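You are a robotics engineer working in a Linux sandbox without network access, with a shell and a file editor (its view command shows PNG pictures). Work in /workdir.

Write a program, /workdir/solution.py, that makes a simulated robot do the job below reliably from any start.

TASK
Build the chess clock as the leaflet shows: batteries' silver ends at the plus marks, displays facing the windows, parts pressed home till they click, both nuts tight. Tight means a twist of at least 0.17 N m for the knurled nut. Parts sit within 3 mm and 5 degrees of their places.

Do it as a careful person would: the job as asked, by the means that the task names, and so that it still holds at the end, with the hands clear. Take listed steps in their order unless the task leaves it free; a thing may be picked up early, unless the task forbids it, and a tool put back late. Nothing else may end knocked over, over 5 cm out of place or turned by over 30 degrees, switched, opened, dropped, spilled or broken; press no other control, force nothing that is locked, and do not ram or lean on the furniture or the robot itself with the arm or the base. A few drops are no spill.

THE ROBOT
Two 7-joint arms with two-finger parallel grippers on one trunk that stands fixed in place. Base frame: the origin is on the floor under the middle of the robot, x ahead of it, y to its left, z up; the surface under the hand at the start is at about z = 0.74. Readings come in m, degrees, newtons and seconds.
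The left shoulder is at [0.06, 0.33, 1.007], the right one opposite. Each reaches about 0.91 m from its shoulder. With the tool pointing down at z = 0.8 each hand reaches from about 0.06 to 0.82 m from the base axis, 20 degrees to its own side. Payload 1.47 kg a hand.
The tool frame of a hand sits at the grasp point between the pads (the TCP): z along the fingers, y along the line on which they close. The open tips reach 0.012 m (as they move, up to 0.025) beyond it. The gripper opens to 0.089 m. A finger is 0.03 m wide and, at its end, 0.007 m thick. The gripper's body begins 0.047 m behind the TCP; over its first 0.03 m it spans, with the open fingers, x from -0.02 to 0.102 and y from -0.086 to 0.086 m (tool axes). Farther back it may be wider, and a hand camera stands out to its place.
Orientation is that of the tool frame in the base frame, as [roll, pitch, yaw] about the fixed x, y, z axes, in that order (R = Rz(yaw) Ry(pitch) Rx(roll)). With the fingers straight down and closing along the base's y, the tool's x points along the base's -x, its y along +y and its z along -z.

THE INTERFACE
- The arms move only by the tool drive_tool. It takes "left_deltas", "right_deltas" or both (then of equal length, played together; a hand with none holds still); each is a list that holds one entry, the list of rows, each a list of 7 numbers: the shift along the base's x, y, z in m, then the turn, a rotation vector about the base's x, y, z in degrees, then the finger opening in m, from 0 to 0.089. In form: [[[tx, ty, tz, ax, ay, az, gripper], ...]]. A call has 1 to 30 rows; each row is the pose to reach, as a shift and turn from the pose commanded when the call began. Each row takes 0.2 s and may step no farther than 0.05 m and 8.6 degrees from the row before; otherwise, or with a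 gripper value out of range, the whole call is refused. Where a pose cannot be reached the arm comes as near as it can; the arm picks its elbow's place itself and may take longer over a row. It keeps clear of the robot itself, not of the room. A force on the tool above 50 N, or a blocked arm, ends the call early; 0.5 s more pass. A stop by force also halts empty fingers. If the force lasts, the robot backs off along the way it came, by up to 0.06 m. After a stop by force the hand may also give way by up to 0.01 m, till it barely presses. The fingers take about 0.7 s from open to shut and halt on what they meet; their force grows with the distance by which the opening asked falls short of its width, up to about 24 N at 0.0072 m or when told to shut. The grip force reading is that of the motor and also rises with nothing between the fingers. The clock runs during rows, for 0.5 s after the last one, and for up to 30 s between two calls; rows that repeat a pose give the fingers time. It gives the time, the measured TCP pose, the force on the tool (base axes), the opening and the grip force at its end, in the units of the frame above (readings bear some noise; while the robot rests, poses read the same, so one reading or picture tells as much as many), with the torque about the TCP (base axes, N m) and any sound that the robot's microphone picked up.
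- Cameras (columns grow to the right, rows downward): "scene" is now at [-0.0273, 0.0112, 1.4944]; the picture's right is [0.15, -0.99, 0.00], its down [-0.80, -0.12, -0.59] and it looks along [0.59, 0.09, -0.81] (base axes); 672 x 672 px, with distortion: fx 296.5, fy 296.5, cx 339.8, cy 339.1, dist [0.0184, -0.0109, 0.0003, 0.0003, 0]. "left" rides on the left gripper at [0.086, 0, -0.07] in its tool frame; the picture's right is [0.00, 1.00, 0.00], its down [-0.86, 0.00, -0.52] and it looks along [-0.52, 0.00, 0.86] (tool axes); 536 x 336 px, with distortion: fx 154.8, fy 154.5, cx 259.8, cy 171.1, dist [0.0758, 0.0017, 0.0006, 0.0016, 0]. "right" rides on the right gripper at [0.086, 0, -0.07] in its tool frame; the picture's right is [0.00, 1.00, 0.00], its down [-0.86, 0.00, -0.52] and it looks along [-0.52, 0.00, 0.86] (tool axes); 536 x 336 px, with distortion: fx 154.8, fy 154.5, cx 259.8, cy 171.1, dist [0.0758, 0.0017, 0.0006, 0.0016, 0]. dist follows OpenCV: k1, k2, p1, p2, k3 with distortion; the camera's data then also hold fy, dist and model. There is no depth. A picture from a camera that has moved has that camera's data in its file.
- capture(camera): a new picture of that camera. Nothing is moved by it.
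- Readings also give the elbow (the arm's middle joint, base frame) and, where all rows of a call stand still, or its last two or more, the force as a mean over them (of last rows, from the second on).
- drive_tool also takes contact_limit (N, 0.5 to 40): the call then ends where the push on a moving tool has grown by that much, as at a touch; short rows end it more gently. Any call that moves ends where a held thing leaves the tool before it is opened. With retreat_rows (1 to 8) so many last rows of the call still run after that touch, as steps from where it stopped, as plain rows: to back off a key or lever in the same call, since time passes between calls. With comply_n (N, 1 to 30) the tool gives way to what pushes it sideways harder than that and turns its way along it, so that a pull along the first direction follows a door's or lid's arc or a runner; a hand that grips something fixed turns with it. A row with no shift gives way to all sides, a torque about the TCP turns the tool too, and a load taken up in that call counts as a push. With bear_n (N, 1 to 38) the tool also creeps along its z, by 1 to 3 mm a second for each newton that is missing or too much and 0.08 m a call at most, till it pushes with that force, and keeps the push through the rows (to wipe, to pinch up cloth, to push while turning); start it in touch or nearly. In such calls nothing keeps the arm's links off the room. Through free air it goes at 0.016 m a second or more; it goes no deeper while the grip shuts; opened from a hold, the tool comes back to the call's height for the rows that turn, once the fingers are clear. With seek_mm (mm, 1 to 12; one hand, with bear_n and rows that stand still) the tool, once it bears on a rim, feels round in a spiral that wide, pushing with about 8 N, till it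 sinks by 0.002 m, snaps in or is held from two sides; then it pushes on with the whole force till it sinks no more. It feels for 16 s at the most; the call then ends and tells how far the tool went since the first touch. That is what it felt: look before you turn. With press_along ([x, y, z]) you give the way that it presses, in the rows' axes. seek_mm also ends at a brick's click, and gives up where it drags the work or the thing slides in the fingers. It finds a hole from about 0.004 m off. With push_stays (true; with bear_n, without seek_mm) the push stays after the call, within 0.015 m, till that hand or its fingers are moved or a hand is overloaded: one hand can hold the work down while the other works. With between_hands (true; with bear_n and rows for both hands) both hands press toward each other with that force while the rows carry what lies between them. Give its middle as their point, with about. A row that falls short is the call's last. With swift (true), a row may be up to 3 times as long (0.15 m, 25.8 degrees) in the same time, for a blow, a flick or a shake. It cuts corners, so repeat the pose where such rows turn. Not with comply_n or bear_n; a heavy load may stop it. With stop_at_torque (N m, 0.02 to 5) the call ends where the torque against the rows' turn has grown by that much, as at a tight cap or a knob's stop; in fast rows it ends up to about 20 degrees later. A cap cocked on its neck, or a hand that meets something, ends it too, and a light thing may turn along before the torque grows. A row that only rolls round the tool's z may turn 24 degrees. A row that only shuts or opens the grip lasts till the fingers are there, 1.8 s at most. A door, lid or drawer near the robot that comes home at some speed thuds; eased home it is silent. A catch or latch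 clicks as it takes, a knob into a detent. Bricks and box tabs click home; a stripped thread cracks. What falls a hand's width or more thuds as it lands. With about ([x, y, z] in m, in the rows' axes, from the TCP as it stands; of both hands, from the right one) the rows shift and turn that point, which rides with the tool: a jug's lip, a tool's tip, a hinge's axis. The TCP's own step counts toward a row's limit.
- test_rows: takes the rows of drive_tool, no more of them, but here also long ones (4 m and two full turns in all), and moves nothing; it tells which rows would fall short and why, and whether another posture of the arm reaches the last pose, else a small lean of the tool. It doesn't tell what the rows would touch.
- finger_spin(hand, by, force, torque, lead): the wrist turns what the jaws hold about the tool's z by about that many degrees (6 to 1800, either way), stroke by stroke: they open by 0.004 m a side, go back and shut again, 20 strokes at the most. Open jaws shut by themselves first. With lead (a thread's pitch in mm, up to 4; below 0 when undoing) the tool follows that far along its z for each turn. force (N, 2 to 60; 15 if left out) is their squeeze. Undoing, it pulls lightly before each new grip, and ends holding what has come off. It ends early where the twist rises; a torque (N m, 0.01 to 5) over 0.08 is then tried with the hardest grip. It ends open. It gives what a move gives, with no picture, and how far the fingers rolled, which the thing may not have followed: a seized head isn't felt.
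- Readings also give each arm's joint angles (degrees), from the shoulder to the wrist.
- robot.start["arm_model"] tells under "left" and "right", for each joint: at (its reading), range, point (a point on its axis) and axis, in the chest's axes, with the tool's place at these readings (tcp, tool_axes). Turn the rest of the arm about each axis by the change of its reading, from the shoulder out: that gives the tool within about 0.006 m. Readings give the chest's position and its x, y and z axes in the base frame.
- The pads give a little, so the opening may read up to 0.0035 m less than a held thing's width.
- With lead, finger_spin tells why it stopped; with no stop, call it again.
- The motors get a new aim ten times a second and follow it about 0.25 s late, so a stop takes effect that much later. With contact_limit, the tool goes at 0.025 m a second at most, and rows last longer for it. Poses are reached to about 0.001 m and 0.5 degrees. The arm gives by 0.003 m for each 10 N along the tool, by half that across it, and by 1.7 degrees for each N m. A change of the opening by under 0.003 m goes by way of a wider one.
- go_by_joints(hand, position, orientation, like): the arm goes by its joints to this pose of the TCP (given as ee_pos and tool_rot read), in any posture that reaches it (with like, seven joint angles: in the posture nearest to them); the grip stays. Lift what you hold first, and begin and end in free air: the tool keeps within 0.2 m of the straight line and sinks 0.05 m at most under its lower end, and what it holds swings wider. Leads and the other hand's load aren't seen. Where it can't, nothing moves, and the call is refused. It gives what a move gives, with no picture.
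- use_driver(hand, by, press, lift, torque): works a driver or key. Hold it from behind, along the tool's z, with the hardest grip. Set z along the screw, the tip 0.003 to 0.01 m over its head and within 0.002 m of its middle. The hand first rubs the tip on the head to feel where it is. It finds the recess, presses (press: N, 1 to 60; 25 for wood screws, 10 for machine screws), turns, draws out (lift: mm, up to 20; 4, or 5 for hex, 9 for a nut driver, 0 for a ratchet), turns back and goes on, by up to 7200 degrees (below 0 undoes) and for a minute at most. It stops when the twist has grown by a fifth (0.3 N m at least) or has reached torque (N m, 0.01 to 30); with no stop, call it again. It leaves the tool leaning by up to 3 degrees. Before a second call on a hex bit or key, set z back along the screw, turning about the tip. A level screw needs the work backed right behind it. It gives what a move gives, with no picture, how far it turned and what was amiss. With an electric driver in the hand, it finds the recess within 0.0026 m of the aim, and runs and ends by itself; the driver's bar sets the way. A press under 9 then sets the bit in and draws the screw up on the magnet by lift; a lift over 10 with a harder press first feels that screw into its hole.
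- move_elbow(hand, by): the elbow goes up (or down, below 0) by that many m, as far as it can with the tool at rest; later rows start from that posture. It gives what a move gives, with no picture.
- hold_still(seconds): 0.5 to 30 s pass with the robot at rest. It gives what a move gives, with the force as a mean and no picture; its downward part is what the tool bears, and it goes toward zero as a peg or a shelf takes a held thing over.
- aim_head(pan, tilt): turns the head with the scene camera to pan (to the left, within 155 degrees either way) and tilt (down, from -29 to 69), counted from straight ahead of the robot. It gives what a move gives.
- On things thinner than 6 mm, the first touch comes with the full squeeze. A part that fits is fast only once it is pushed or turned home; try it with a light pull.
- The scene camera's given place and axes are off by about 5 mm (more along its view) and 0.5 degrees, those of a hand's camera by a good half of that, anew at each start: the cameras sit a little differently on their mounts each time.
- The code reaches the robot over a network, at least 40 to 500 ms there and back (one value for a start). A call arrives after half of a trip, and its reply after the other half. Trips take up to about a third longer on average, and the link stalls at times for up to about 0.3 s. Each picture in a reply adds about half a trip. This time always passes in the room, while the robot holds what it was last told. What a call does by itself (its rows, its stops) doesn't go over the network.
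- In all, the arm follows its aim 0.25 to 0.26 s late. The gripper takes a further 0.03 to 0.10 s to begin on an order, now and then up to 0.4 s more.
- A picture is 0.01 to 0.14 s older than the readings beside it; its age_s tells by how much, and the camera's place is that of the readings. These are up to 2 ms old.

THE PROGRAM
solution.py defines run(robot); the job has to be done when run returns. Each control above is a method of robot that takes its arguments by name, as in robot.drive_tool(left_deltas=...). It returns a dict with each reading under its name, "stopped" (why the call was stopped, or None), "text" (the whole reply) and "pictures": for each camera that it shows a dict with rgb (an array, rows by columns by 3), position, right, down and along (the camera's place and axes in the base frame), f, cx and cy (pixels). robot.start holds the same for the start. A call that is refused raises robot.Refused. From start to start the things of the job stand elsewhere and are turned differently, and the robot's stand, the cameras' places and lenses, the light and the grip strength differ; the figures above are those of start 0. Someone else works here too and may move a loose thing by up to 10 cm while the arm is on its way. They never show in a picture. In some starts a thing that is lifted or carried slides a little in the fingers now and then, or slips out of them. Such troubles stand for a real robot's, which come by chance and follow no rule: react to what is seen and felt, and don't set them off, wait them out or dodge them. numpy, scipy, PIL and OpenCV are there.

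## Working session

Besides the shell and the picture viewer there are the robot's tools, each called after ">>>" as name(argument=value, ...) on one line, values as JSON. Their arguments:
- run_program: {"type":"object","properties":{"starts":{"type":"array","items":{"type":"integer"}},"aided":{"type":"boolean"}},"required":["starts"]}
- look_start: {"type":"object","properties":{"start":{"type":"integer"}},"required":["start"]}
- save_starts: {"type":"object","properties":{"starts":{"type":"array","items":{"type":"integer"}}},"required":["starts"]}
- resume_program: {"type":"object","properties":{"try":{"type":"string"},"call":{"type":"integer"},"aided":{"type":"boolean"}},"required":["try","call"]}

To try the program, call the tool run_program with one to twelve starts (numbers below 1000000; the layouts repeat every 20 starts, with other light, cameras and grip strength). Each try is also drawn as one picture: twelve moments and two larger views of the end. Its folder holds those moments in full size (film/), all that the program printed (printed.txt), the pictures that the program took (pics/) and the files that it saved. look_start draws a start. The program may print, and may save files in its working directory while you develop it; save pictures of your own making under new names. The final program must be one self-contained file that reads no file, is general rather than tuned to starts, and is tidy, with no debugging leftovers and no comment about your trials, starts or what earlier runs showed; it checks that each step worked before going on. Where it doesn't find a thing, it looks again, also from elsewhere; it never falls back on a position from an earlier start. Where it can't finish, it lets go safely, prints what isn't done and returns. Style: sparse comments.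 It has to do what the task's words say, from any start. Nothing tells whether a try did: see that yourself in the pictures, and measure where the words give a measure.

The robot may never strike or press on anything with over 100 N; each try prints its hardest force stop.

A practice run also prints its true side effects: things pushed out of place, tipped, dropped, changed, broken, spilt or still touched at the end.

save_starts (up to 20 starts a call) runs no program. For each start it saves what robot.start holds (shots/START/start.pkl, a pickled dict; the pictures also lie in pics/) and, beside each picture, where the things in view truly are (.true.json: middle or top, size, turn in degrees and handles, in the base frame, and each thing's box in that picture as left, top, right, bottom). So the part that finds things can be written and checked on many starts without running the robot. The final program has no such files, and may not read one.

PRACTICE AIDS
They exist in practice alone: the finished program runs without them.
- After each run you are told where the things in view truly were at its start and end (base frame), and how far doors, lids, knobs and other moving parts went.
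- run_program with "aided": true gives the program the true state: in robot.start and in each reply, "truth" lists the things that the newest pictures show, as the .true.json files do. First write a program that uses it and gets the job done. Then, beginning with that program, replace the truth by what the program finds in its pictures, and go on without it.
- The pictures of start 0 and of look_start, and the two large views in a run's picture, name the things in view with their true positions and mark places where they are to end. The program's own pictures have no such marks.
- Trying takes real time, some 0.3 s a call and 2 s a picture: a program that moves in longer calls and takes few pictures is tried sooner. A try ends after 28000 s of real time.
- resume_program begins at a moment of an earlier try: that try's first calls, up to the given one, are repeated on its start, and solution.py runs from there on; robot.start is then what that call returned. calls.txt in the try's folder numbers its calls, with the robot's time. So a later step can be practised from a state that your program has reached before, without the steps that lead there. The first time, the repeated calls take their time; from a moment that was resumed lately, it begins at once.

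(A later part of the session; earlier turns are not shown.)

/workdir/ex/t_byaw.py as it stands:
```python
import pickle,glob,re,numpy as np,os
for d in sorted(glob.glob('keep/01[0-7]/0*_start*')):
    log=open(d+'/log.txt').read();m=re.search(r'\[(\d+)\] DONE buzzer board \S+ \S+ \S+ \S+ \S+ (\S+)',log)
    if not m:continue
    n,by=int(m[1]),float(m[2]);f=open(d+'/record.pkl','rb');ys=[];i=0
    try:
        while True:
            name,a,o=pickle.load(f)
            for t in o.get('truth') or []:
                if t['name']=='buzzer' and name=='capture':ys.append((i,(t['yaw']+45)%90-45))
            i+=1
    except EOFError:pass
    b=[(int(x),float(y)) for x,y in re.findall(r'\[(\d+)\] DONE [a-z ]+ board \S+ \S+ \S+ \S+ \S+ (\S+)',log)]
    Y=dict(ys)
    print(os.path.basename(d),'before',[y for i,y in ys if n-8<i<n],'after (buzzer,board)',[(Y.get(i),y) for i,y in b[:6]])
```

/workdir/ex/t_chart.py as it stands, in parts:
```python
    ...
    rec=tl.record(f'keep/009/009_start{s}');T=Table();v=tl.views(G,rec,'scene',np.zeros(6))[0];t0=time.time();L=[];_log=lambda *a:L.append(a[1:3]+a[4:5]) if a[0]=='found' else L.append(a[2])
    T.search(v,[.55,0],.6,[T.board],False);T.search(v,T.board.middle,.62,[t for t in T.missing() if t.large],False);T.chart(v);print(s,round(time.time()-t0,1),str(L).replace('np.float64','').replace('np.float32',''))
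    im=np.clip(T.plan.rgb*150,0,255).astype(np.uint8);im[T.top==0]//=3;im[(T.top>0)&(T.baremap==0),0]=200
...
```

View /workdir/v/a.png

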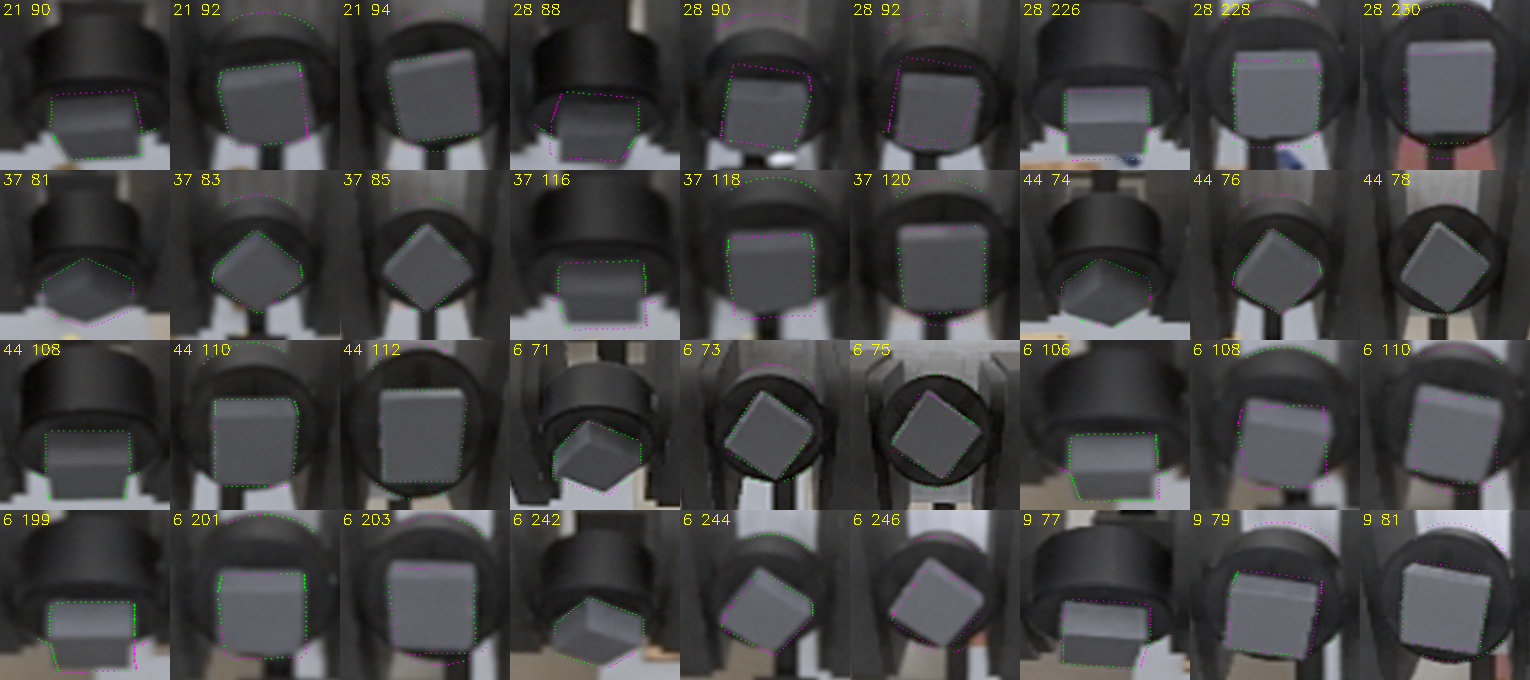

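```bash
cd /workdir && sed -i "s#keep/01\[0-7\]/#keep/02[2-9]/#" ex/t_byaw.py && python3 ex/t_byaw.py; export X="track\|go_by_\|option\|orient\|found\|resolve\|looked\|^The"; ./sl 022 9 330 700 150 | sed 's/true-est.*//; s/np.float64//' | head -90
```

```text
022_start21 before [0.0] after (buzzer,board) [(0.0, -0.14)]
022_start28 before [-2.0] after (buzzer,board) [(-2.0, 0.1)]
022_start37 before [0.0] after (buzzer,board) [(0.0, -0.26)]
022_start44 before [0.0] after (buzzer,board) [(-1.0, -0.13)]
022_start6 before [9.0] after (buzzer,board) [(9.0, -0.0), (9.0, -0.02)]
022_start9 before [-1.0] after (buzzer,board) [(-1.0, -0.1), (-1.0, 0.08), (-1.0, 0.47)]
[331] hold battery 0.55 165 [-0.3 -0. 0.2] [-0. 0.07 -0.08] 
[331] onward True 2.9 False
[334] hold battery 0.15 117 [-0. 0.5 0. ] [-0. -0. 0.03] 
[334] TROUBLE battery it has moved in the fingers
 [335] r {} F[-0.4, -0.1, -0.1] w0.0 r1: the held thing left the tool; the commanded pose is now the measured one
[335] TROUBLE battery it has left the fingers
[335] LOST battery [0.6625 0.0096 0.8368]
[353] FOUND battery [0.6456 0.0114 0.7592] 2 
[353] PLAN battery 28.58 ('left', 0.03, ([ 0.64, 0.01, 0.78, 205.17, -0.12, -1.92]), '7.00 -0.00 28.96 180.00 -0.00 -0.00') 
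[353] NUDGE battery 30.86339175060533 [-0.009 -0.0044 0. ]
[373] FOUND battery [0.64 0.0129 0.7597] 1 
[373] PLAN battery 16.09 ('right', (0.06130000000000001), ([ 0.64, -0. , 0.79, 231.43, -0.16, -1.04]), '15.83 0.55 33.73 127.28 127.28 0.00'
[382] between True 0.76 153 -0.34 1.02 0.01 -0.02 0.00 -1.01
[383] gripped battery 0.0128 [-0.0096 0.8983 2.5401] [-3.2, -0.9, 4.6]
[384] TROUBLE battery the fingers did not close on it
[401] FOUND battery [0.635 0.0165 0.7567] 0 
[401] PLAN battery 28.57 ('left', 0.03, ([ 0.63, 0.02, 0.78, 198.78, 0. , 0. ]), '7.00 -0.00 28.96 180.00 -0.00 -0.00') 
[401] NUDGE battery 36.78570163418499 [-0.0098 0.0017 0. ]
 [412] r {cl: 4} F[-2.1, -0.1, 4.9] w0.0001 r2: CONTACT
[429] FOUND battery [0.635 0.0165 0.7567] 0 
[429] PLAN battery 28.6 ('left', 0.03, ([ 0.63, 0.02, 0.78, 199.39, 0. , 0. ]), '7.00 -0.00 28.96 180.00 -0.00 -0.00') 
[429] NUDGE battery 36.865561737101046 [ 0.0099 -0.0016 -0. ]
 [439] r {cl: 4} F[-0.3, -1.5, 0.9] w0.0001 r2: CONTACT
[456] FOUND battery [0.6351 0.0164 0.7567] 0 
[456] PLAN battery 28.49 ('left', 0.03, ([ 0.63, 0.02, 0.78, 199.01, -0. , 0. ]), '7.00 -0.00 28.96 180.00 -0.00 -0.00') 
[456] NUDGE battery 36.85074494358736 [-0.0099 0.0017 0. ]
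 [462] l {cl: 4} F[1.4, 1.1, -0.4] w0.0001 r2: CONTACT
[474] FOUND battery [0.6329 0.0171 0.7567] 0 
[474] PLAN battery 22.44 ('right', (0.0553), ([ 0.63, 0. , 0.78, 231.63, 0. , 0. ]), '14.25 0.55 33.73 127.28 127.28 0.00') 
[474] NUDGE battery 37.209297360835954 [ 0.0099 -0.0014 0. ]
 [481] l {cl: 4} F[-0.4, -0.1, 0.5] w0.0001 r2: CONTACT
[493] FOUND battery [0.6336 0.0164 0.7567] 0 
[493] PLAN battery 21.65 ('right', (0.06130000000000001), ([ 0.63, 0. , 0.78, 233.16, 0. , -0. ]), '14.25 0.55 33.73 127.28 127.28 0.00') 
[493] NUDGE battery 39.02216136372999 [ 0.0099 -0.0012 -0. ]
 [498] r {cl: 6} F[0.1, -0.5, 0.8] w0.0001 r13: CONTACT
[515] FOUND battery [0.6335 0.0165 0.7567] 0 
[515] PLAN battery 21.54 ('right', (0.06130000000000001), ([ 0.63, 0. , 0.78, 233.17, 0. , -0. ]), '14.25 0.55 33.73 127.28 127.28 0.00') 
[515] NUDGE battery 39.22851958522418 [0.0092 0.004 0. ]
 [522] l {cl: 4} F[-0.2, 0.2, 0.7] w0.0001 r3: CONTACT
[534] FOUND battery [0.6341 0.0165 0.7567] 0 
[534] PLAN battery 22.44 ('right', (0.0553), ([ 0.63, 0. , 0.78, 233.11, 0. , -0. ]), '14.25 0.55 33.73 127.28 127.28 0.00') 
[534] NUDGE battery 39.14535704271822 [0.0092 0.004 0. ]
 [546] r {cl: 4} F[-0.6, 0.2, -0.5] w0.0001 r3: CONTACT
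[563] FOUND battery [0.6344 0.017 0.7567] 0 
[563] PLAN battery 21.49 ('right', (0.06130000000000001), ([ 0.63, 0. , 0.78, 232.53, 0. , 0. ]), '14.25 0.55 33.73 127.28 127.28 0.00') 
[563] NUDGE battery 40.437467889869914 [0.0092 0.0039 0. ]
 [572] l {cl: 4} F[0.9, -0.8, 0.8] w0.0001 r2: CONTACT
[584] FOUND battery [0.6346 0.017 0.7567] 0 
[584] PLAN battery 22.33 ('right', (0.0553), ([ 0.63, 0. , 0.78, 232.11, 0. , 0. ]), '14.25 0.55 33.73 127.28 127.28 0.00') 
[584] NUDGE battery 40.44814186121019 [0.0093 0.0038 0. ]
 [593] r {cl: 4} F[0.1, 0.6, -0.2] w0.0001 r2: CONTACT
[610] FOUND battery [0.637 0.0177 0.7567] 0 
[610] PLAN battery 23.19 ('right', (0.0553), ([ 0.63, 0. , 0.78, 232.61, 0. , 0. ]), '14.25 0.55 33.73 -127.28 -127.28 0.00') 
[610] NUDGE battery inf [ 0. -0. -0.]
[620] between True 0.94 157 0.17 -0.38 0.00 0.00 -0.00 -0.22
[621] gripped battery 0.0486 [-0.583 -0.0038 0.0301] [1.6, -1.5, 2.4]
[623] hold battery 0.72 165 [ 0.4 -0.3 0. ] [ 0.01 -0. -0.21] 
[623] onward True 6.9 False
[625] hold battery 0.89 168 [-0.5 -0.1 -0. ] [ 0.02 -0. -0.32] 
[627] DROP battery
 [631] r {} F[-0.5, 0.1, 0.7] w0.0 r21: the held thing left the tool; the commanded pose is now the measured one
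[631] TROUBLE battery it has left the fingers
[631] LOST battery [0.6694 0.0051 0.7908]
 [644] l {cl: 6} F[-1.0, 0.1, 0.6] w0.0001 r11: CONTACT
[650] FOUND battery [0.664 0.0187 0.766 ] 9 
[650] PLAN battery 11.27 ('left', (0.02), ([ 0.66, 0.03, 0.79, 119.34, 0. , 0. ]), '11.77 -0.00 32.87 -179.40 0.00 -14.67') 
[664] between True 0.85 125 0.02 -0.20 0.00 0.03 -0.00 -0.16
[665] gripped battery 0.0143 [ 0.6571 -0.3847 -0.389 ] [-0.3, 0.0, -0.1]
[667] hold battery 0.72 144 [ 0.2 -0.1 0.1] [-0. -0.01 0.01] 
[667] onward True 2.9 False
[669] hold battery 0.84 99 [-0.1 0.5 0.1] [-0. -0.04 0.01] 
[671] laid -0.75 0.40 6.95 0.20 -0.10 -0.16 [-0.81, -0.4, 0.35] [-0.05, 0.0, -0.04]
 [672] l {cl: 3} F[0.6, -0.7, -1.0] w0.0143 r5: CONTACT
[672] laid -0.75 0.28 6.01 0.30 -0.30 -0.04 [0.6, -0.7, -1.0]
 [677] l {cl: 18} F[-2.9, 3.0, 11.1] w0.0 heard: snap
[677] pressed battery [ 1.4 -14.3 -3.9] True
[679] verify battery 0.99 98 0.8
[679] DONE battery board 636.09 61.46 739.74 0.00 0.00 0.47 
[679] PLAN white button 3.96 ('left', 0.046, ([ 0.78, 0.1 , 0.77, 182.61, -4.14, -15.45]), '-9.48 0.00 28.33 0.00 164.00 0.00') 
[690] between True 0.77 168 -0.31 -0.02 -0.00
[691] gripped white button 0.0295 [ 0.3441 -0.7457 0.3194] [0.3, 0.2, 0.0]
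[693] hold white button 0.77 138 [-0. -0.2 -0.2] [0. 0. 0.] 
[693] onward True 0.0 False
[695] hold white button 0.75 110 [ 0.5 -0.2 -0.1] [0. 0.01 0. ] 
[697] DROP white button
[700] TROUBLE white button it has left the fingers
[700] LOST white button [0.6361 0.1129 0.8529]
```

```bash
cd /workdir && export X="track\|go_by_\|option\|orient\|found\|resolve\|looked\|^The"; ./sl 022 6 291 520 150 | sed 's/true-est.*//; s/np.float64//' | head -70; python3 ex/shows.py keep/022/022_start6 'fell:timer' 291 345 5 300
```

```text
[291] FOUND timer [0.6351 0.039 0.7656] 37 
[291] PLAN timer 13.7 ('right', (0.022000000000000006), ([ 0.64, 0.05, 0.79, 236.84, -0. , 0.41]), '-11.95 -0.00 32.23 0.00 142.51 0.00') 
 [299] r {cl: 6} F[0.1, 0.1, 0.7] w0.0219 r3: CONTACT
[300] between False 0.79 170 -0.21 -0.05 0.16 -0.28 0.00 -0.37
[300] gripped timer 0.0219 [-0.5389 0.55 17.8129] [0.1, 0.1, 0.7]
[301] TROUBLE timer the fingers did not close on it
[316] FOUND timer [0.6351 0.0389 0.7656] 36 
[316] PLAN timer 14.19 ('right', (0.022000000000000006), ([ 0.63, 0.05, 0.79, 235.93, -0.01, -1.1 ]), '-17.78 -0.00 28.16 -171.00 0.00 -56.1
 [325] r {cl: 6} F[-0.8, -0.1, 0.7] w0.0222 r2: CONTACT
[326] between False 0.89 199 0.35 -0.10 0.25 -0.84 -0.03 1.14
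[326] gripped timer 0.0222 [-0.9727 0.0749 21.3849] [-0.8, -0.1, 0.7]
[327] TROUBLE timer the fingers did not close on it
[342] FOUND timer [0.6351 0.039 0.7655] 37 
[342] PLAN timer 15.32 ('left', (0.022000000000000006), ([ 0.64, 0.05, 0.79, 116.03, -15. , 0.36]), '9.05 0.00 31.55 176.73 -0.00 -34.15') 
 [348] l {cl: 6} F[-0.5, -0.3, 1.0] w0.0222 r2: CONTACT
[349] between False 0.97 177 0.10 -0.28 -0.08 -0.92 0.01 -1.23
[349] gripped timer 0.0222 [-5.4725 0.5374 20.4798] [-0.5, -0.3, 1.0]
[350] TROUBLE timer the fingers did not close on it
[360] FOUND timer [0.635 0.039 0.7659] 36 
[360] PLAN timer 15.03 ('right', (0.022), ([ 0.63, 0.04, 0.8 , 236.62, -0. , -0.35]), '-7.94 -0.00 37.11 -171.37 0.00 -55.08') 
 [370] r {cl: 6} F[-0.2, -0.4, 0.4] w0.0222 r5: CONTACT
[371] between False 0.82 174 0.30 -0.12 0.21 -0.31 -0.00 0.43
[371] gripped timer 0.0222 [-0.3143 -0.4342 12.3682] [-0.2, -0.4, 0.4]
[372] TROUBLE timer the fingers did not close on it
[387] FOUND timer [0.6349 0.0389 0.7657] 36 
[387] PLAN timer 15.34 ('left', (0.022000000000000006), ([ 0.64, 0.05, 0.79, 115.85, -15. , 0.43]), '3.08 0.00 34.54 -0.00 -158.61 0.00') 
[387] NUDGE timer 25.484597840470386 [0.0051 0.0086 0. ]
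 [396] l {cl: 4} F[0.1, 0.5, -0.2] w0.0 r2: CONTACT
[406] FOUND timer [0.6356 0.0382 0.7648] 20 
[406] PLAN timer 12.29 ('left', (0.022), ([ 0.64, 0.02, 0.8 , 117.05, -15. , -0.19]), '-21.27 0.00 32.67 -0.00 -175.12 0.00') 
[406] NUDGE timer 21.277631364122257 [0.0087 0.0049 0. ]
 [413] l {cl: 4} F[-0.6, -0.5, 1.1] w0.0 r3: CONTACT
[423] FOUND timer [0.6368 0.0384 0.7653] 27 
[423] PLAN timer 34.66 ('right', (0.022000000000000006), ([ 0.64, 0.03, 0.79, 235.67, 15.37, 11.53]), '1.65 -0.00 32.32 -169.59 0.00 -60.31'
[423] NUDGE timer 22.532944355850947 [ 0.01 -0.0002 0. ]
 [433] r {cl: 4} F[-0.2, -0.7, 0.8] w0.0 r2: CONTACT
[448] FOUND timer [0.6381 0.0384 0.7649] 0 
[448] PLAN timer 6.83 ('right', 0.024, ([ 0.64, 0.03, 0.79, 236.25, -0. , 0. ]), '6.50 0.00 30.99 -0.00 -180.00 -0.00') 
[448] NUDGE timer 12.802301606671616 [-0.0085 0.0053 0. ]
 [456] r {cl: 4} F[0.8, -0.9, 1.4] w0.0 r2: CONTACT
[472] FOUND timer [0.6366 0.0384 0.7649] 0 
[472] PLAN timer 6.07 ('right', 0.024, ([ 0.64, 0.03, 0.79, 236.1 , -0. , 0. ]), '6.50 0.00 30.99 -0.00 -180.00 -0.00') 
[472] NUDGE timer 13.323284210143875 [-0.01 0.0003 0. ]
[496] FOUND timer [0.6316 0.037 0.7666] 32 
[496] PLAN timer 13.75 ('right', (0.022000000000000006), ([ 0.62, 0.03, 0.79, 237.48, -0.01, -31.67]), '11.04 -0.00 32.79 0.00 173.76 0.00')
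[507] between True 0.7 197 -0.06 -0.09 0.06 -0.01 -0.08 -0.13
[508] gripped timer 0.0162 [ 0.5399 -0.0487 -0.3406] [0.1, 0.8, 0.5]
[510] hold timer 0.71 97 [0.2 0.2 0. ] [-0. -0. 0.02] 
[510] onward True 2.2 False
[512] hold timer 0.56 155 [-0. 1. 0.1] [ 0. 0.05 -0.02] 
 [514] r seek F[-1.5, -0.8, 3.2] w0.0141 went: [-0.0007, -0.0002, -0.0034] | heard: snap | r3: sank; the commanded pose is now the measured one
[514] seek -0.04 -0.67 1.50 0.49 0.97 0.70
[517] verify timer 1.0 181 1.2
[517] DONE timer board 635.39 50.16 740.28 0.00 0.00 -0.02 
[517] plus [-0.64 -0.79 -0.98 -0.97 -0.72 nan -0.49 -0.57 -0.57 -0.54 -0.51 -0.59]
[517] PLAN battery 5.55 ('left', 0.03, ([ 0.61, 0.43, 0.77, 176.7 , -0. , 0. ]), '-7.00 -0.00 28.96 180.00 -0.00 -0.00') 
```

View /workdir/v/a.png

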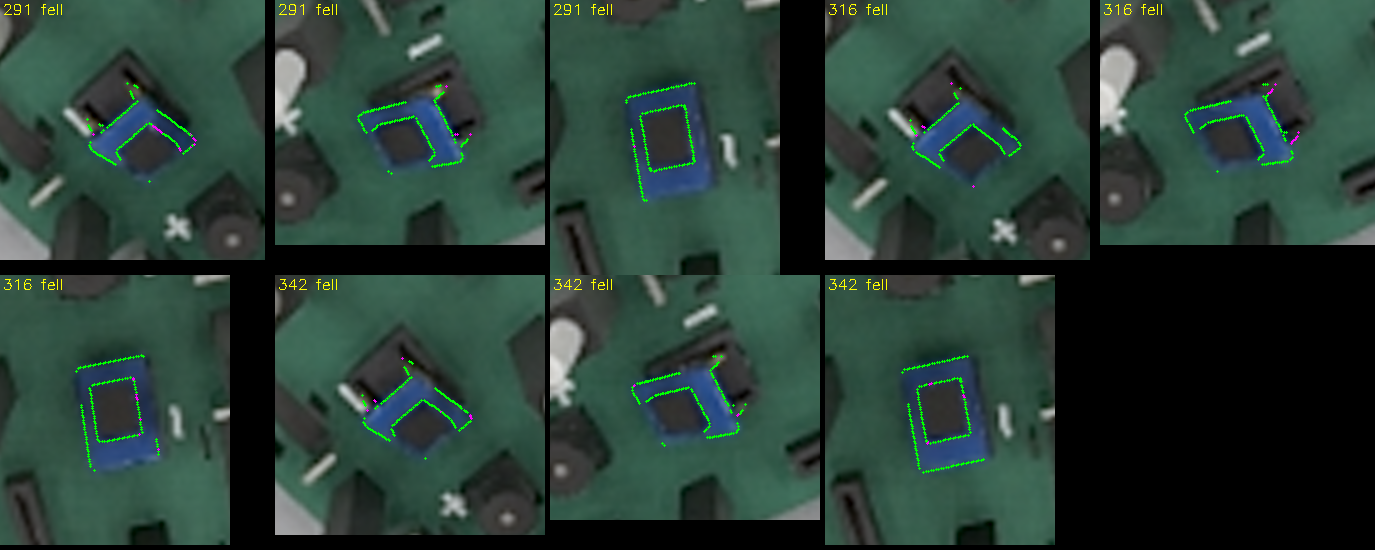

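```bash
cd /workdir; wc -l src/*.py; cat build.sh; ls runs | tail -5
```

```text
   207 src/a_geometry.py
    80 src/b_models.py
   271 src/c_vision.py
   306 src/d_world.py
   178 src/e_robot.py
   183 src/f_plan.py
   204 src/g_scout.py
   482 src/h_job.py
    43 src/z_debug.py
  1954 total
#!/bin/bash
# ./build.sh -> dev build ; ./build.sh final -> stripped
cd /workdir
if [ "$1" = final ]; then cat src/[a-y]_*.py | grep -v '#dbg$' > solution.py; else cat src/*.py > solution.py; fi
python3 -c "import ast;ast.parse(open('solution.py').read())" && wc -l solution.py
022_start28
022_start37
022_start44
022_start6
022_start9
```

```bash
cd /workdir; sed -n 1,420p src/h_job.py
```

```text
# ---------------------------------------------------------------- handling parts

class Handler(Scout):
    """Picks parts up, measures how they are held and changes the hold."""

    def pick(self, thing, grasp):
        hand, root = grasp.hand, thing.carrier or thing
        closing = (thing.pose @ grasp.tool)[:3, 1]
        back = unit(UP - closing[2] * closing)
        self.sneak(hand, shift(*0.06 * back) @ thing.pose @ grasp.tool, grasp.opening)
        before, view = thing.pose, hand.look()
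        self.table.update(view, thing.middle, 0.07)
        if thing.name == 'battery' and thing.pose is not None and thing.middle[2] < self.table.z + 0.0085:
            self.table.orient(view, thing, 0.04)
        if thing.pose is None or apart(thing.shape, before, thing.pose) > 0.012:
            raise Trouble('it is not where it was')
        goal = thing.pose @ grasp.tool
        free = hand.approach(shift(*0.022 * back) @ goal, 0.001) and hand.approach(goal)
        result = self.table.refine(hand.look(), root, root.pose)
        _log('  between', free, round(result.support, 2), result.count, _d(inv(root.pose) @ result.pose))  #dbg
        if result.support < 0.4 and result.count > 40 and not thing.fallen:
            raise Trouble('it is not between the fingers')
        if free or norm((hand.pose - goal)[:3, 3]) < 0.003:
            hand.grip(0.0)
        slip = (inv(hand.pose) @ goal)[:3, 3]
        _log('gripped', thing.name, hand.read('width'), slip / MM, hand.read('ft_force'))  #dbg
        thing.haunts += [thing.pose] * (thing.carrier is not None)
        if abs(hand.read('width') - grasp.width) > 0.0032:
            hand.grip(grasp.opening)
            thing.tried.append(goal)
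            thing.lose(fallen=True)
            raise Trouble('the fingers did not close on it')
        thing.put(hand, shift(slip[0], 0, slip[2]) @ grasp.held)
        hand.loaded, thing.tried, self.rig.clicked = True, [], False
        hand.go(shift(*0.01 * back) @ hand.aim, shift(*0.02 * back) @ hand.aim, step=0.015)

    def nudge(self, thing):
        """Pushes a part away from what hems it in; tells whether there is a way to do so."""
        shoves = Planner(self.table, thing).shoves(self.hands, thing.pose)
        cost, hand, start, move = min(shoves, key=first, default=[np.inf] * 4)
        _log('NUDGE', thing.name, cost, move)  #dbg
        if not np.isfinite(cost):
            return False
        thing.tried.append(start)
        if self.sneak(hand, shift(z=0.01) @ start, 0.0) and hand.approach(start):
            if not hand.play(hand.path([shift(*move) @ hand.aim], 0.005), contact_limit=4):
                thing.tried = [start]
            thing.put(None, shift(*(hand.pose - start)[:2, 3]) @ thing.pose)
        thing.lose(fallen=True)
        hand.rise(0.08)
        return True

    def check_hold(self, hand, view):
        """Measures where the part is between the fingers; tells whether it is about where it was."""
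        thing = self.load(hand)
        shots, slack = [(view, hand.pose, self.table.bodies(thing))], np.array([0.001, 0.0008, 0.0004, 0.1, 0.3, 0.4])
        result, *rivals = (fit([(thing.shape, SAME)], place, shots, slack) for place in thing.places())
        _log('hold', thing.name, round(result.support, 2), result.count, ((result.pose - thing.place)[:3, 3] / MM).round(1), np.degrees(rotvec_of(result.pose @ inv(thing.place))).round(2), _true(thing.name, carry(hand.pose @ result.pose, thing.shape.middle), hand.pose))  #dbg
        _show(view, [(thing.shape, hand.pose @ result.pose)], self.table.bodies(thing), 'hold')  #dbg
        steady = result.count < 20 or result.support > 0.45 and apart(thing.shape, thing.place, result.pose) < 0.0027
        if result.support > 0.6 and result.count > 30:
            thing.place = result.pose
        return steady and all(rival.weight() < 1.1 * result.weight() for rival in rivals)

    def measure(self, thing, shots, steady):
        """Measures from views of another camera how the part is held, widely unless the hold is steady."""
        shape, starts = thing.shape, thing.places()
        if not steady:
            evidence = [(Evidence(view, carry(frame @ thing.place, shape.middle), 1.3 * shape.radius + 0.012,
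                                  shape.radius / 20, []), frame) for view, frame, _ in shots]
            guesses = [shift(z=z) @ turned(thing.place, [0, pitch, 0], 0.02 * UP)
                       for z, pitch in lattice([-0.003, 0.002, 0.008], np.linspace(-0.5, 0.5, 11))]
            starts += climb(lambda T: sum(e.support(shape, frame @ T) for e, frame in evidence), shape, guesses,
                            np.array([0.002, 0, 0.002, 0, 4, 0]), 3)
            starts += [shift(z=z) @ thing.place for z in np.arange(-0.027, 0.009, 0.0025)] + guesses[3:8]
        keyed = thing.name == 'buzzer'
        doubt = 0.1 if keyed and steady and not thing.fallen else 1
        slack = np.array([0.003 * doubt, 0.001, 0.003, 0.5 * doubt, 5 * doubt, 20 if keyed else 0.5])

        def best_of(places):
            return max((fit([(shape, SAME)], T, shots, slack, (6, 4, 3, 2, 2)) for T in places),
                       key=lambda result: result.weight() * (1 - 0.03 * norm((result.pose - thing.place)[:3, 2])))

        best = best_of(starts)
        if keyed:
            best, thing.symmetry = best_of(best.pose @ pose(yaw=yaw) for yaw in range(0, 90, 15)), 90
        _log('  shown', round(best.support, 2), best.count, _d(inv(thing.place) @ best.pose), _true(thing.name, carry(shots[-1][1] @ best.pose, shape.middle), shots[-1][1]))  #dbg
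        for v, F, _ in shots: _show(v, [(shape, F @ best.pose)], [], 'shown')  #dbg
        if best.support > 0.4:
            thing.place = best.pose

    def present(self, hand, steady):
        """Shows the held part to the other hand's camera."""
        thing, watcher = self.load(hand), self.other(hand)
        stage = np.array([0.42, -0.1 * hand.sign, self.table.z + 0.265])
        swings = (78, 102) if thing.shape.radius < 0.025 else (0, 25)
        hand.travel(pose(stage + [0, 0.16 * hand.sign, 0.02], 180 + swings[0] * hand.sign) @ DOWN, self.table.z + 0.2)
        post = stage - [0, (0.014 + 0.4 * thing.shape.radius * thing.large) * hand.sign, 0.072]
        watcher.travel(pose(post, -90 * hand.sign, 80) @ DOWN, post[2])
        shots = []
        for swing in swings:
            T = pose(stage, 180 + swing * hand.sign) @ DOWN
            part = T @ thing.place
            T = turned(T, unit(np.cross(part[:3, 2], UP)) * np.radians(min(tilt_of(part), 20)))
            hand.go(centred(thing.shape, T @ thing.place, stage) @ inv(thing.place))
            shots.append((watcher.look(), hand.pose, None))
        self.measure(thing, shots, steady)
        away = shift(y=0.12 * hand.sign) @ hand.aim
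        if thing.name == 'buzzer' and tilt_of(thing.place @ DOWN) < 20:
            self.gauge_plug(hand, thing, stage)
        hand.go(away)
        self.park(watcher)

    def gauge_plug(self, hand, buzzer, stage):
        """Measures from a view of its underside how the buzzer's square plug is turned."""
        for lean, up in ((60, 0), (90, 0), (90, 0.012)):
            T = pose(yaw=-90 * hand.sign, pitch=-lean) @ DOWN
            hand.go(centred(BUZZER, T @ buzzer.place, stage + up * UP) @ inv(buzzer.place))
            view = self.other(hand).look()
            result = fit([(BUZZER, SAME)], SAME, [(view, buzzer.pose, None)], np.array([0.002, 0.002, 0.002, 0.3, 0.3, 20]),
                         (5, 4, 3, 3, 2, 2))
            _log('  plug', round(result.support, 2), result.count, _d(result.pose))  #dbg
            _show(view, [(BUZZER, buzzer.pose)], [], 'plug')  #dbg
        if result.support > 0.6:
            buzzer.place = buzzer.place @ pose(yaw=yaw_of(result.pose))

    def hand_over(self, giver, holds):
        """Passes the part to the other hand, which takes it in one of these holds."""
        thing, taker = self.load(giver), self.other(giver)
        width, body = thing.kind.width * MM, gripper(giver.read('width')).points
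        body = carry(inv(thing.place), body[body[:, 2] < -0.02])
        options = []
        for rank, held in enumerate(holds):
            cost = rank / 4 - 300 * gripper(width + 0.012).distance(carry(held, body))
            for lean, roll in product((90, 65, 45, 20, 0), range(0, 360, 30)):
                T = pose(yaw=-90 * giver.sign, pitch=-lean) @ pose(yaw=roll) @ DOWN
                part = centred(thing.shape, T @ thing.place, np.array([0.45, 0, self.table.z + 0.26]))
                options.append((cost + giver.strain(part @ inv(thing.place)) + taker.strain(part @ inv(held)), part, held))
        cost, part, held = min(options, key=first)
        _log('HANDOVER', thing.name, cost, giver.posture(part @ inv(thing.place)).round(2), taker.posture(part @ inv(held)).round(2))  #dbg
        if not np.isfinite(cost):
            return self.set_down(giver)
        self.park(taker)
        giver.travel(part @ inv(thing.place), self.table.z + 0.22)
        ready = part @ inv(held) @ shift(z=-0.04)
        taker.go(shift(y=0.12 * taker.sign) @ ready, ready, opening=width + 0.012)
        self.measure(thing, [(hand.look(), giver.pose, None) for hand in self.hands], True)
        taker.approach(thing.pose @ inv(held))
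        taker.grip(0.0)
        _log('  taken', taker.read('width'), _d(inv(taker.pose) @ thing.pose @ inv(held)), taker.read('ft_force'))  #dbg
        taken = abs(taker.read('width') - width) < 0.002
        if taken:
            slip = (inv(taker.pose) @ thing.pose - held)[:3, 3]
            thing.put(taker, shift(slip[0], 0, slip[2]) @ held)
            taker.loaded = True
        leaver = giver if taken else taker
        leaver.grip(max(leaver.read('width'), 0 if taken else width) + 0.01)
        away = leaver.aim @ shift(z=-0.05)
        leaver.go(away, shift(y=0.1 * leaver.sign) @ away, step=0.015)
        return self.park(leaver)

    def free_spot(self, thing, hand):
        """A clear place on the table that this hand reaches, and if it can be, the other one too."""
        table = self.table
        points = np.concatenate([carry(T, shape.points[::9]) for shape, T in table.bodies(thing)] + [table.surface[~table.bare]])
        spots = table.surface[table.inland(table.surface) > thing.shape.radius + 0.04][::3]
        spots = spots[np.abs(norm((spots - hand.shoulder)[:, :2]) - 0.48) < 0.19]
        room = np.array([norm(points[:, :2] - spot[:2]).min() for spot in spots]) - thing.shape.radius
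        far = norm(spots - self.other(hand).shoulder)
        return spots[np.argmin(np.maximum(far, 0.68) - 6 * np.minimum(room, 0.04))]

    def set_down(self, hand, seats=(), sure=False):
        """Puts the held part on a free spot, upright if the hold allows it and turned to suit the seats."""
        thing, opening = self.load(hand), hand.read('width') + 0.008
        spot, planner = self.free_spot(thing, hand), Planner(self.table, thing)
        options = []
        for yaw, (penalty, attitude) in product(range(0, 360, 30), ((0, SAME), (3 * AWKWARD, DOWN @ thing.place))):
            rest = grounded(thing.shape, centred(thing.shape, pose(yaw=yaw) @ attitude, spot), self.table.z)
            if seats and thing.symmetry and not penalty:
                penalty = min(planner.best(self.hands, rest, seats, (0, 8, -8)).cost, 2 * AWKWARD)
            options.append((penalty + planner.cost(hand, rest @ inv(thing.place), opening, 0.08), rest))
        rest = min(options, key=first)[1]
        _log('SETDOWN', thing.name, spot, tilt_of(rest), min(options, key=first)[0])  #dbg
        self.bring(hand, shift(z=0.035) @ rest @ inv(thing.place))
        hand.lower(0.038, 2.5, 0.002)
        hand.grip(opening)
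        thing.put(None, rest)
        if not sure or tilt_of(rest) > 1:
            thing.lose(fallen=True)
        hand.rise(0.06)

    def back_off(self):
        """Lifts the hands off the work and takes note of a part that has left them."""
        for hand in self.hands:
            thing = self.load(hand)
            if thing and (hand.read('width') < 0.002 or not hand.loaded):
                _log('LOST', thing.name, thing.middle)  #dbg
                thing.lose(fallen=True)
                hand.grip(max(hand.opening, 0.004))
            if hand.pose[2, 3] < self.table.z + 0.15:
                hand.rise(self.table.z + 0.16 - hand.pose[2, 3])
        if norm((self.hands[0].pose - self.hands[1].pose)[:3, 3]) < 0.2:
            for hand in self.hands:
                away = hand.aim @ shift(z=-0.04)
                hand.go(away, shift(y=0.1 * hand.sign) @ away)


# ---------------------------------------------------------------- the job

# The leaflet's steps: part, seat on the board in mm, and turn.
STEPS = [('buzzer', (0, 24, 12), 0), ('timer', (0, -14, 12.4), 90),
         ('battery', (27.5, 42, 12), -90), ('battery', (27.5, -42, 12), -90),
         ('display', (-30, 44, 12), -90), ('display', (-30, -44, 12), -90),
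         ('long panel', (39, 0, 10), 90), ('window panel', (-39, 0, 10), 90),
         ('short panel', (0, 86, 10), 0), ('short panel', (0, -86, 10), 0),
         ('top panel', (0, 0, 60), -90), ('nut', (40, 87, 65), 0), ('nut', (40, -87, 65), 0),
         ('white button', (0, 52, 66.5), 0), ('black button', (0, -52, 66.5), 0),
         ('yellow button', (30, 0, 66.5), 0), ('red button', (-30, 0, 66.5), 0)]
MISSES = 3                  # failed attempts at its seat after which a part is picked up afresh
THREAD, PITCH = 6, 1.0      # mm
TWISTS = (0.24, 0.24, 0.24, 0.21, 0.21, 0.19)   # N m; less where the fingers slip on the knurl


class Job(Handler):
    def seats(self, thing, seat):
        return [self.board.pose @ seat @ turn for turn in equivalents(thing.symmetry)]

    def gap(self, thing, seat):
        """How far the part still stands above its seat."""
        return (inv(self.board.pose @ seat) @ thing.pose)[2, 3]

    def fetch(self, thing, seat):
        """Picks the part up; one that no hand can take to its seat is first moved nearer."""
        if thing.name == 'top panel':
            self.orient_top(self.look_over(thing.middle), thing)
        planner, seats = Planner(self.table, thing), self.seats(thing, seat)
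        grasp = Grasp(np.inf)
        if tilt_of(thing.pose) < 5:
            grasp = planner.best(self.hands, thing.pose, seats, **dict(leans=(0,)) if thing.name == 'nut' else {})
        if grasp.cost > AWKWARD and thing.fallen:
            grasp = min(grasp, planner.rescue(self.hands, thing.pose, seats), key=lambda g: g.cost)
        relayed = grasp.cost > AWKWARD and not thing.fallen and thing.name not in WALLS
        if relayed:
            spot = self.free_spot(thing, min(self.hands, key=lambda hand: norm(thing.middle - hand.shoulder)))
            grasp = planner.best(self.hands, thing.pose, [pose(spot, yaw) for yaw in range(0, 360, 30)])
        _log('PLAN', thing.name, round(grasp.cost, 2), grasp.hand and (grasp.hand.side, grasp.opening, grasp.hand.posture(thing.pose @ grasp.tool).round(2), _d(grasp.held)), 'RELAY' * bool(relayed))  #dbg
        effort = planner.cost(grasp.hand, thing.pose @ grasp.tool, grasp.opening, 0) if grasp.hand else np.inf
        if effort + 2 * len(thing.tried) > CRAMPED and not thing.carrier and self.nudge(thing):
            return
        if grasp.cost > HOPELESS:
            raise Defeat('neither hand can get at it')
        self.pick(thing, grasp)
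        if relayed:
            self.set_down(grasp.hand, seats, sure=True)

    def align(self, hand, seat, measured):
        """Brings the held part to just above its seat."""
        thing = self.load(hand)
        depth = thing.kind.depth * MM

        def above(height):
            return shift(z=height) @ self.board.pose @ seat @ inv(thing.place)

        high = max(depth + 0.025, 0.09 - seat[2, 3])
        aside = -0.1 * self.board.pose[:3, 0] * (thing.name == 'top panel')
        self.bring(hand, shift(*aside) @ above(high))
        if not self.check_hold(hand, self.follow_board(hand)) and not measured:
            raise Trouble('it has moved in the fingers')
        if apart(thing.shape, thing.pose, above(high) @ thing.place) > 0.006:
            hand.travel(above(high), hand.aim[2, 3])
        hand.approach(above(depth + 0.002), 0.0007 if 'panel' in thing.name else 0.0012)
        if self.gap(thing, seat) > depth + 0.009:
            raise Trouble('something is in its way')

    def wiggle(self, hand, length, sink=0.0, drift=0.0, **options):
        """Rubs the part lightly around on its seat's rim; it ends lower by sink and farther along by drift."""
        part, rows = self.load(hand).pose, []
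        for t in np.linspace(0, 1, 29)[1:]:
            size = min(1, 5 * t, 5 * (1 - t))
            move = size * np.array([length * np.sin(7 * np.pi * t), 0.0013 * np.sin(9 * np.pi * t), 0])
            move += np.sqrt(t) * np.array([drift, 0, -sink])
            rows.append(part @ pose(move, 0.4 * size * np.sin(4 * np.pi * t)) @ inv(part) @ hand.aim)
        hand.drive(rows, **options)

    def slide_in(self, hand, thing, seat):
        """Feels a panel into its grooves or over its studs, and pushes it down."""
        wall, rubs = thing.name in WALLS, 0
        while (force := hand.probe(0.0012)) or self.gap(thing, seat) > (thing.kind.depth - 3) * MM:
            if force and rubs == 4:
                raise Trouble('it did not enter')
            if force:
                rubs += 1
                free_end = np.clip(hand.torque_about(thing.pose[:3, 3]) @ thing.pose[:3, 1] / 0.1, -1, 1)
                _log('  rests', _d(inv(self.board.pose @ seat) @ thing.pose), hand.read('mean force'), round(free_end, 1))  #dbg
                self.wiggle(hand, 0.0016 if wall else 0.0013, (5.5 - force) * 0.0003, wall * free_end * 0.0008)
        hand.lower(self.gap(thing, seat) + 0.012, 10, 0.003)
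        _log('push', _d(inv(self.board.pose @ seat) @ thing.pose))  #dbg
        if self.gap(thing, seat) > (thing.kind.short + 2) * MM:
            raise Trouble('it sticks')
        self.let_go(hand, thing)

    def let_go(self, hand, thing):
        hand.grip(hand.read('width') + RELEASE)
        thing.put(None, thing.pose)

    def click_home(self, hand, thing):
        """Unless the part has clicked already, presses it home with the finger tips."""
        if self.rig.clicked:
            return
        top = carry(thing.pose, [0, 0, thing.shape.high[2]])
        hand.rise(0.025)
        tip = carry(hand.aim, [np.clip(-0.09 * hand.aim[2, 0], -0.015, 0.015), 0, tip_reach(0)])
        hand.grip(0.0)
        hand.approach(shift(*top + 0.005 * UP - tip) @ hand.aim, np.inf)
        hand.lower(0.02, 18, 0.001)
        _log('  pressed', thing.name, ((carry(hand.pose, [0, 0, tip_reach(0)]) - top) / MM).round(1), self.rig.clicked)  #dbg
        if not self.rig.clicked:
            thing.lose(fallen=True)
            thing.misses = MISSES
            raise Trouble('it did not click home')

    def lay_in(self, hand, battery, seat):
        """Dips the flat end into the holder, draws it to its contact and lays the battery down."""
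        home = self.board.pose @ seat
        way = [home @ shift(along * MM, 0, gap * MM) @ turned(SAME, [0, -np.radians(dip), 0], BATTERY.middle)
               for along, gap, dip in ((1.2, 17, 8), (1.2, 10.5, 8), (-1.5, 10.5, 8), (-1.8, 6, 0))]
        hand.go(*(T @ inv(battery.place) for T in way), step=0.0015)
        _log('  laid', _d(inv(home) @ battery.pose), hand.read('mean force'), hand.read('ft_torque'))  #dbg
        hand.lower(0.003, 3, 0.0008)
        _log('  laid', _d(inv(home) @ battery.pose), hand.read('ft_force'))  #dbg
        self.let_go(hand, battery)
        self.click_home(hand, battery)

    def press_in(self, hand, thing, seat):
        hand.drive([hand.aim] * 3, bear_n=14, seek_mm=3, press_along=[0, 0, -1])
        _log('seek', _d(inv(self.board.pose @ seat) @ thing.pose))  #dbg
        aside = norm((self.board.pose @ seat - thing.pose)[:2, 3])
        if not self.rig.clicked and (aside > 0.004 or self.gap(thing, seat) > (thing.kind.depth - 2) * MM):
            raise Trouble('it did not enter')
        self.let_go(hand, thing)
        self.click_home(hand, thing)

    def screw_on(self, hand, nut, seat):
        """Sets the nut on its stud and runs it down until it is tight."""
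        hand.lower(0.008, 2.5, 0.0006)
        _log('touch', _d(inv(self.board.pose @ seat) @ nut.pose))  #dbg
        for length in (0.0012, 0.002):
            if self.gap(nut, seat) > (THREAD + 1) * MM:
                self.wiggle(hand, length, bear_n=2.5, press_along=[0, 0, -1])
                _log('wiggle', _d(inv(self.board.pose @ seat) @ nut.pose))  #dbg
        if self.gap(nut, seat) > (THREAD + 2) * MM:
            raise Trouble('it did not go on its stud')
        hand.loaded, rolled, wide = False, 0, nut.kind.width * MM + 0.012
        nut.put(self.board, shift(z=THREAD * MM) @ seat)
        for torque in TWISTS:
            centre = nut.pose @ holding(nut.kind, 0, 0)
            if rolled or norm((hand.pose - centre)[:3, 3] * (1, 1, 0.5)) > 0.0016:
                hand.grip(wide)
                hand.approach(turned(centre, np.radians(yaw_of(hand.pose @ inv(centre))) * UP))
            reply = self.rig.call('finger_spin', hand=hand.side, by=900, lead=PITCH, torque=torque)
            hand.aim, hand.opening = hand.pose, wide
            rolled += reply['fingers rolled']
            nut.put(self.board, shift(z=max(0, THREAD - rolled / 360 * PITCH) * MM) @ seat)
            self.table.track(hand.look(), self.board)
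            _log('   nut', rolled, reply['stopped'], _true('nut', nut.middle, SAME))  #dbg
            if 'twist' in (reply['stopped'] or '') and self.gap(nut, seat) < 0.002:
                return
            if hand.read('width') < nut.kind.width * MM:
                break
        hand.rise(0.08)
        self.verify(hand, nut)
        raise Defeat('it does not come tight')

    def verify(self, hand, thing):
        """Makes sure by sight that the part is where it has been put on the board."""
        result = self.table.refine(self.follow_board(hand), thing, thing.pose)
        _log('  verify', thing.name, round(result.support, 2), result.count, round(apart(thing.shape, thing.pose, result.pose) / MM, 1))  #dbg
        if result.count > 40 and (result.support < 0.3 or norm((thing.pose - result.pose)[:3, 3]) > 0.003):
            found = self.survey(thing, thing.middle)
            if found is not None and norm(carry(found, thing.shape.middle) - thing.middle) > 0.005:
                thing.put(None, found)
                thing.fallen = True
                raise Trouble('it is not in its place')

    def insert(self, hand, seat, measured):
        thing = self.load(hand)
        self.align(hand, seat, measured)
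        method = {'nut': self.screw_on, 'battery': self.lay_in, 'panel': self.slide_in}
        method.get(thing.name.split()[-1], self.press_in)(hand, thing, seat)
        thing.put(self.board, seat)
        hand.rise(0.08)
        self.verify(hand, thing)
        _log('DONE', thing.name, 'board', _d(self.board.pose), _true(thing.name, thing.middle, self.board.pose))  #dbg

    def lodged(self, thing, seat):
        """Whether the part has dropped straight into its seat and lacks no more than the last push."""
        gap = 0 if 'panel' in thing.name else np.clip(self.gap(thing, seat), 0, 0.6 * thing.kind.depth * MM)
        goals = [self.board.pose @ seat @ pose(gap * UP, yaw) for yaw in range(0, 360, thing.symmetry or 3)]
        return thing.name != 'nut' and min(apart(thing.shape, thing.pose, T) for T in goals) < 0.0028

    def finish(self, thing, seat):
        """Presses a lodged part home."""
        _log('LODGED', thing.name)  #dbg
        if 'panel' not in thing.name:
            grasp = Planner(self.table, thing).best(self.hands, thing.pose, [thing.pose])
            if grasp.hand is None:
                raise Defeat('neither hand can get at it')
            self.sneak(grasp.hand, shift(z=0.03) @ thing.pose @ grasp.tool, 0.0)
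            self.click_home(grasp.hand, thing)
            grasp.hand.rise(0.08)
        thing.put(self.board, seat)

    def advance(self, thing, seat):
        """Takes the part one stage nearer to its seat, from wherever it is."""
        if thing.carrier not in self.hands:
            if thing.pose is None:
                self.find(thing.carrier or thing)
                _log('FOUND', thing.name, thing.middle, round(tilt_of(thing.pose)), _true(thing.name, thing.middle, SAME))  #dbg
            if thing.misses < MISSES and self.lodged(thing, seat):
                return self.finish(thing, seat)
```

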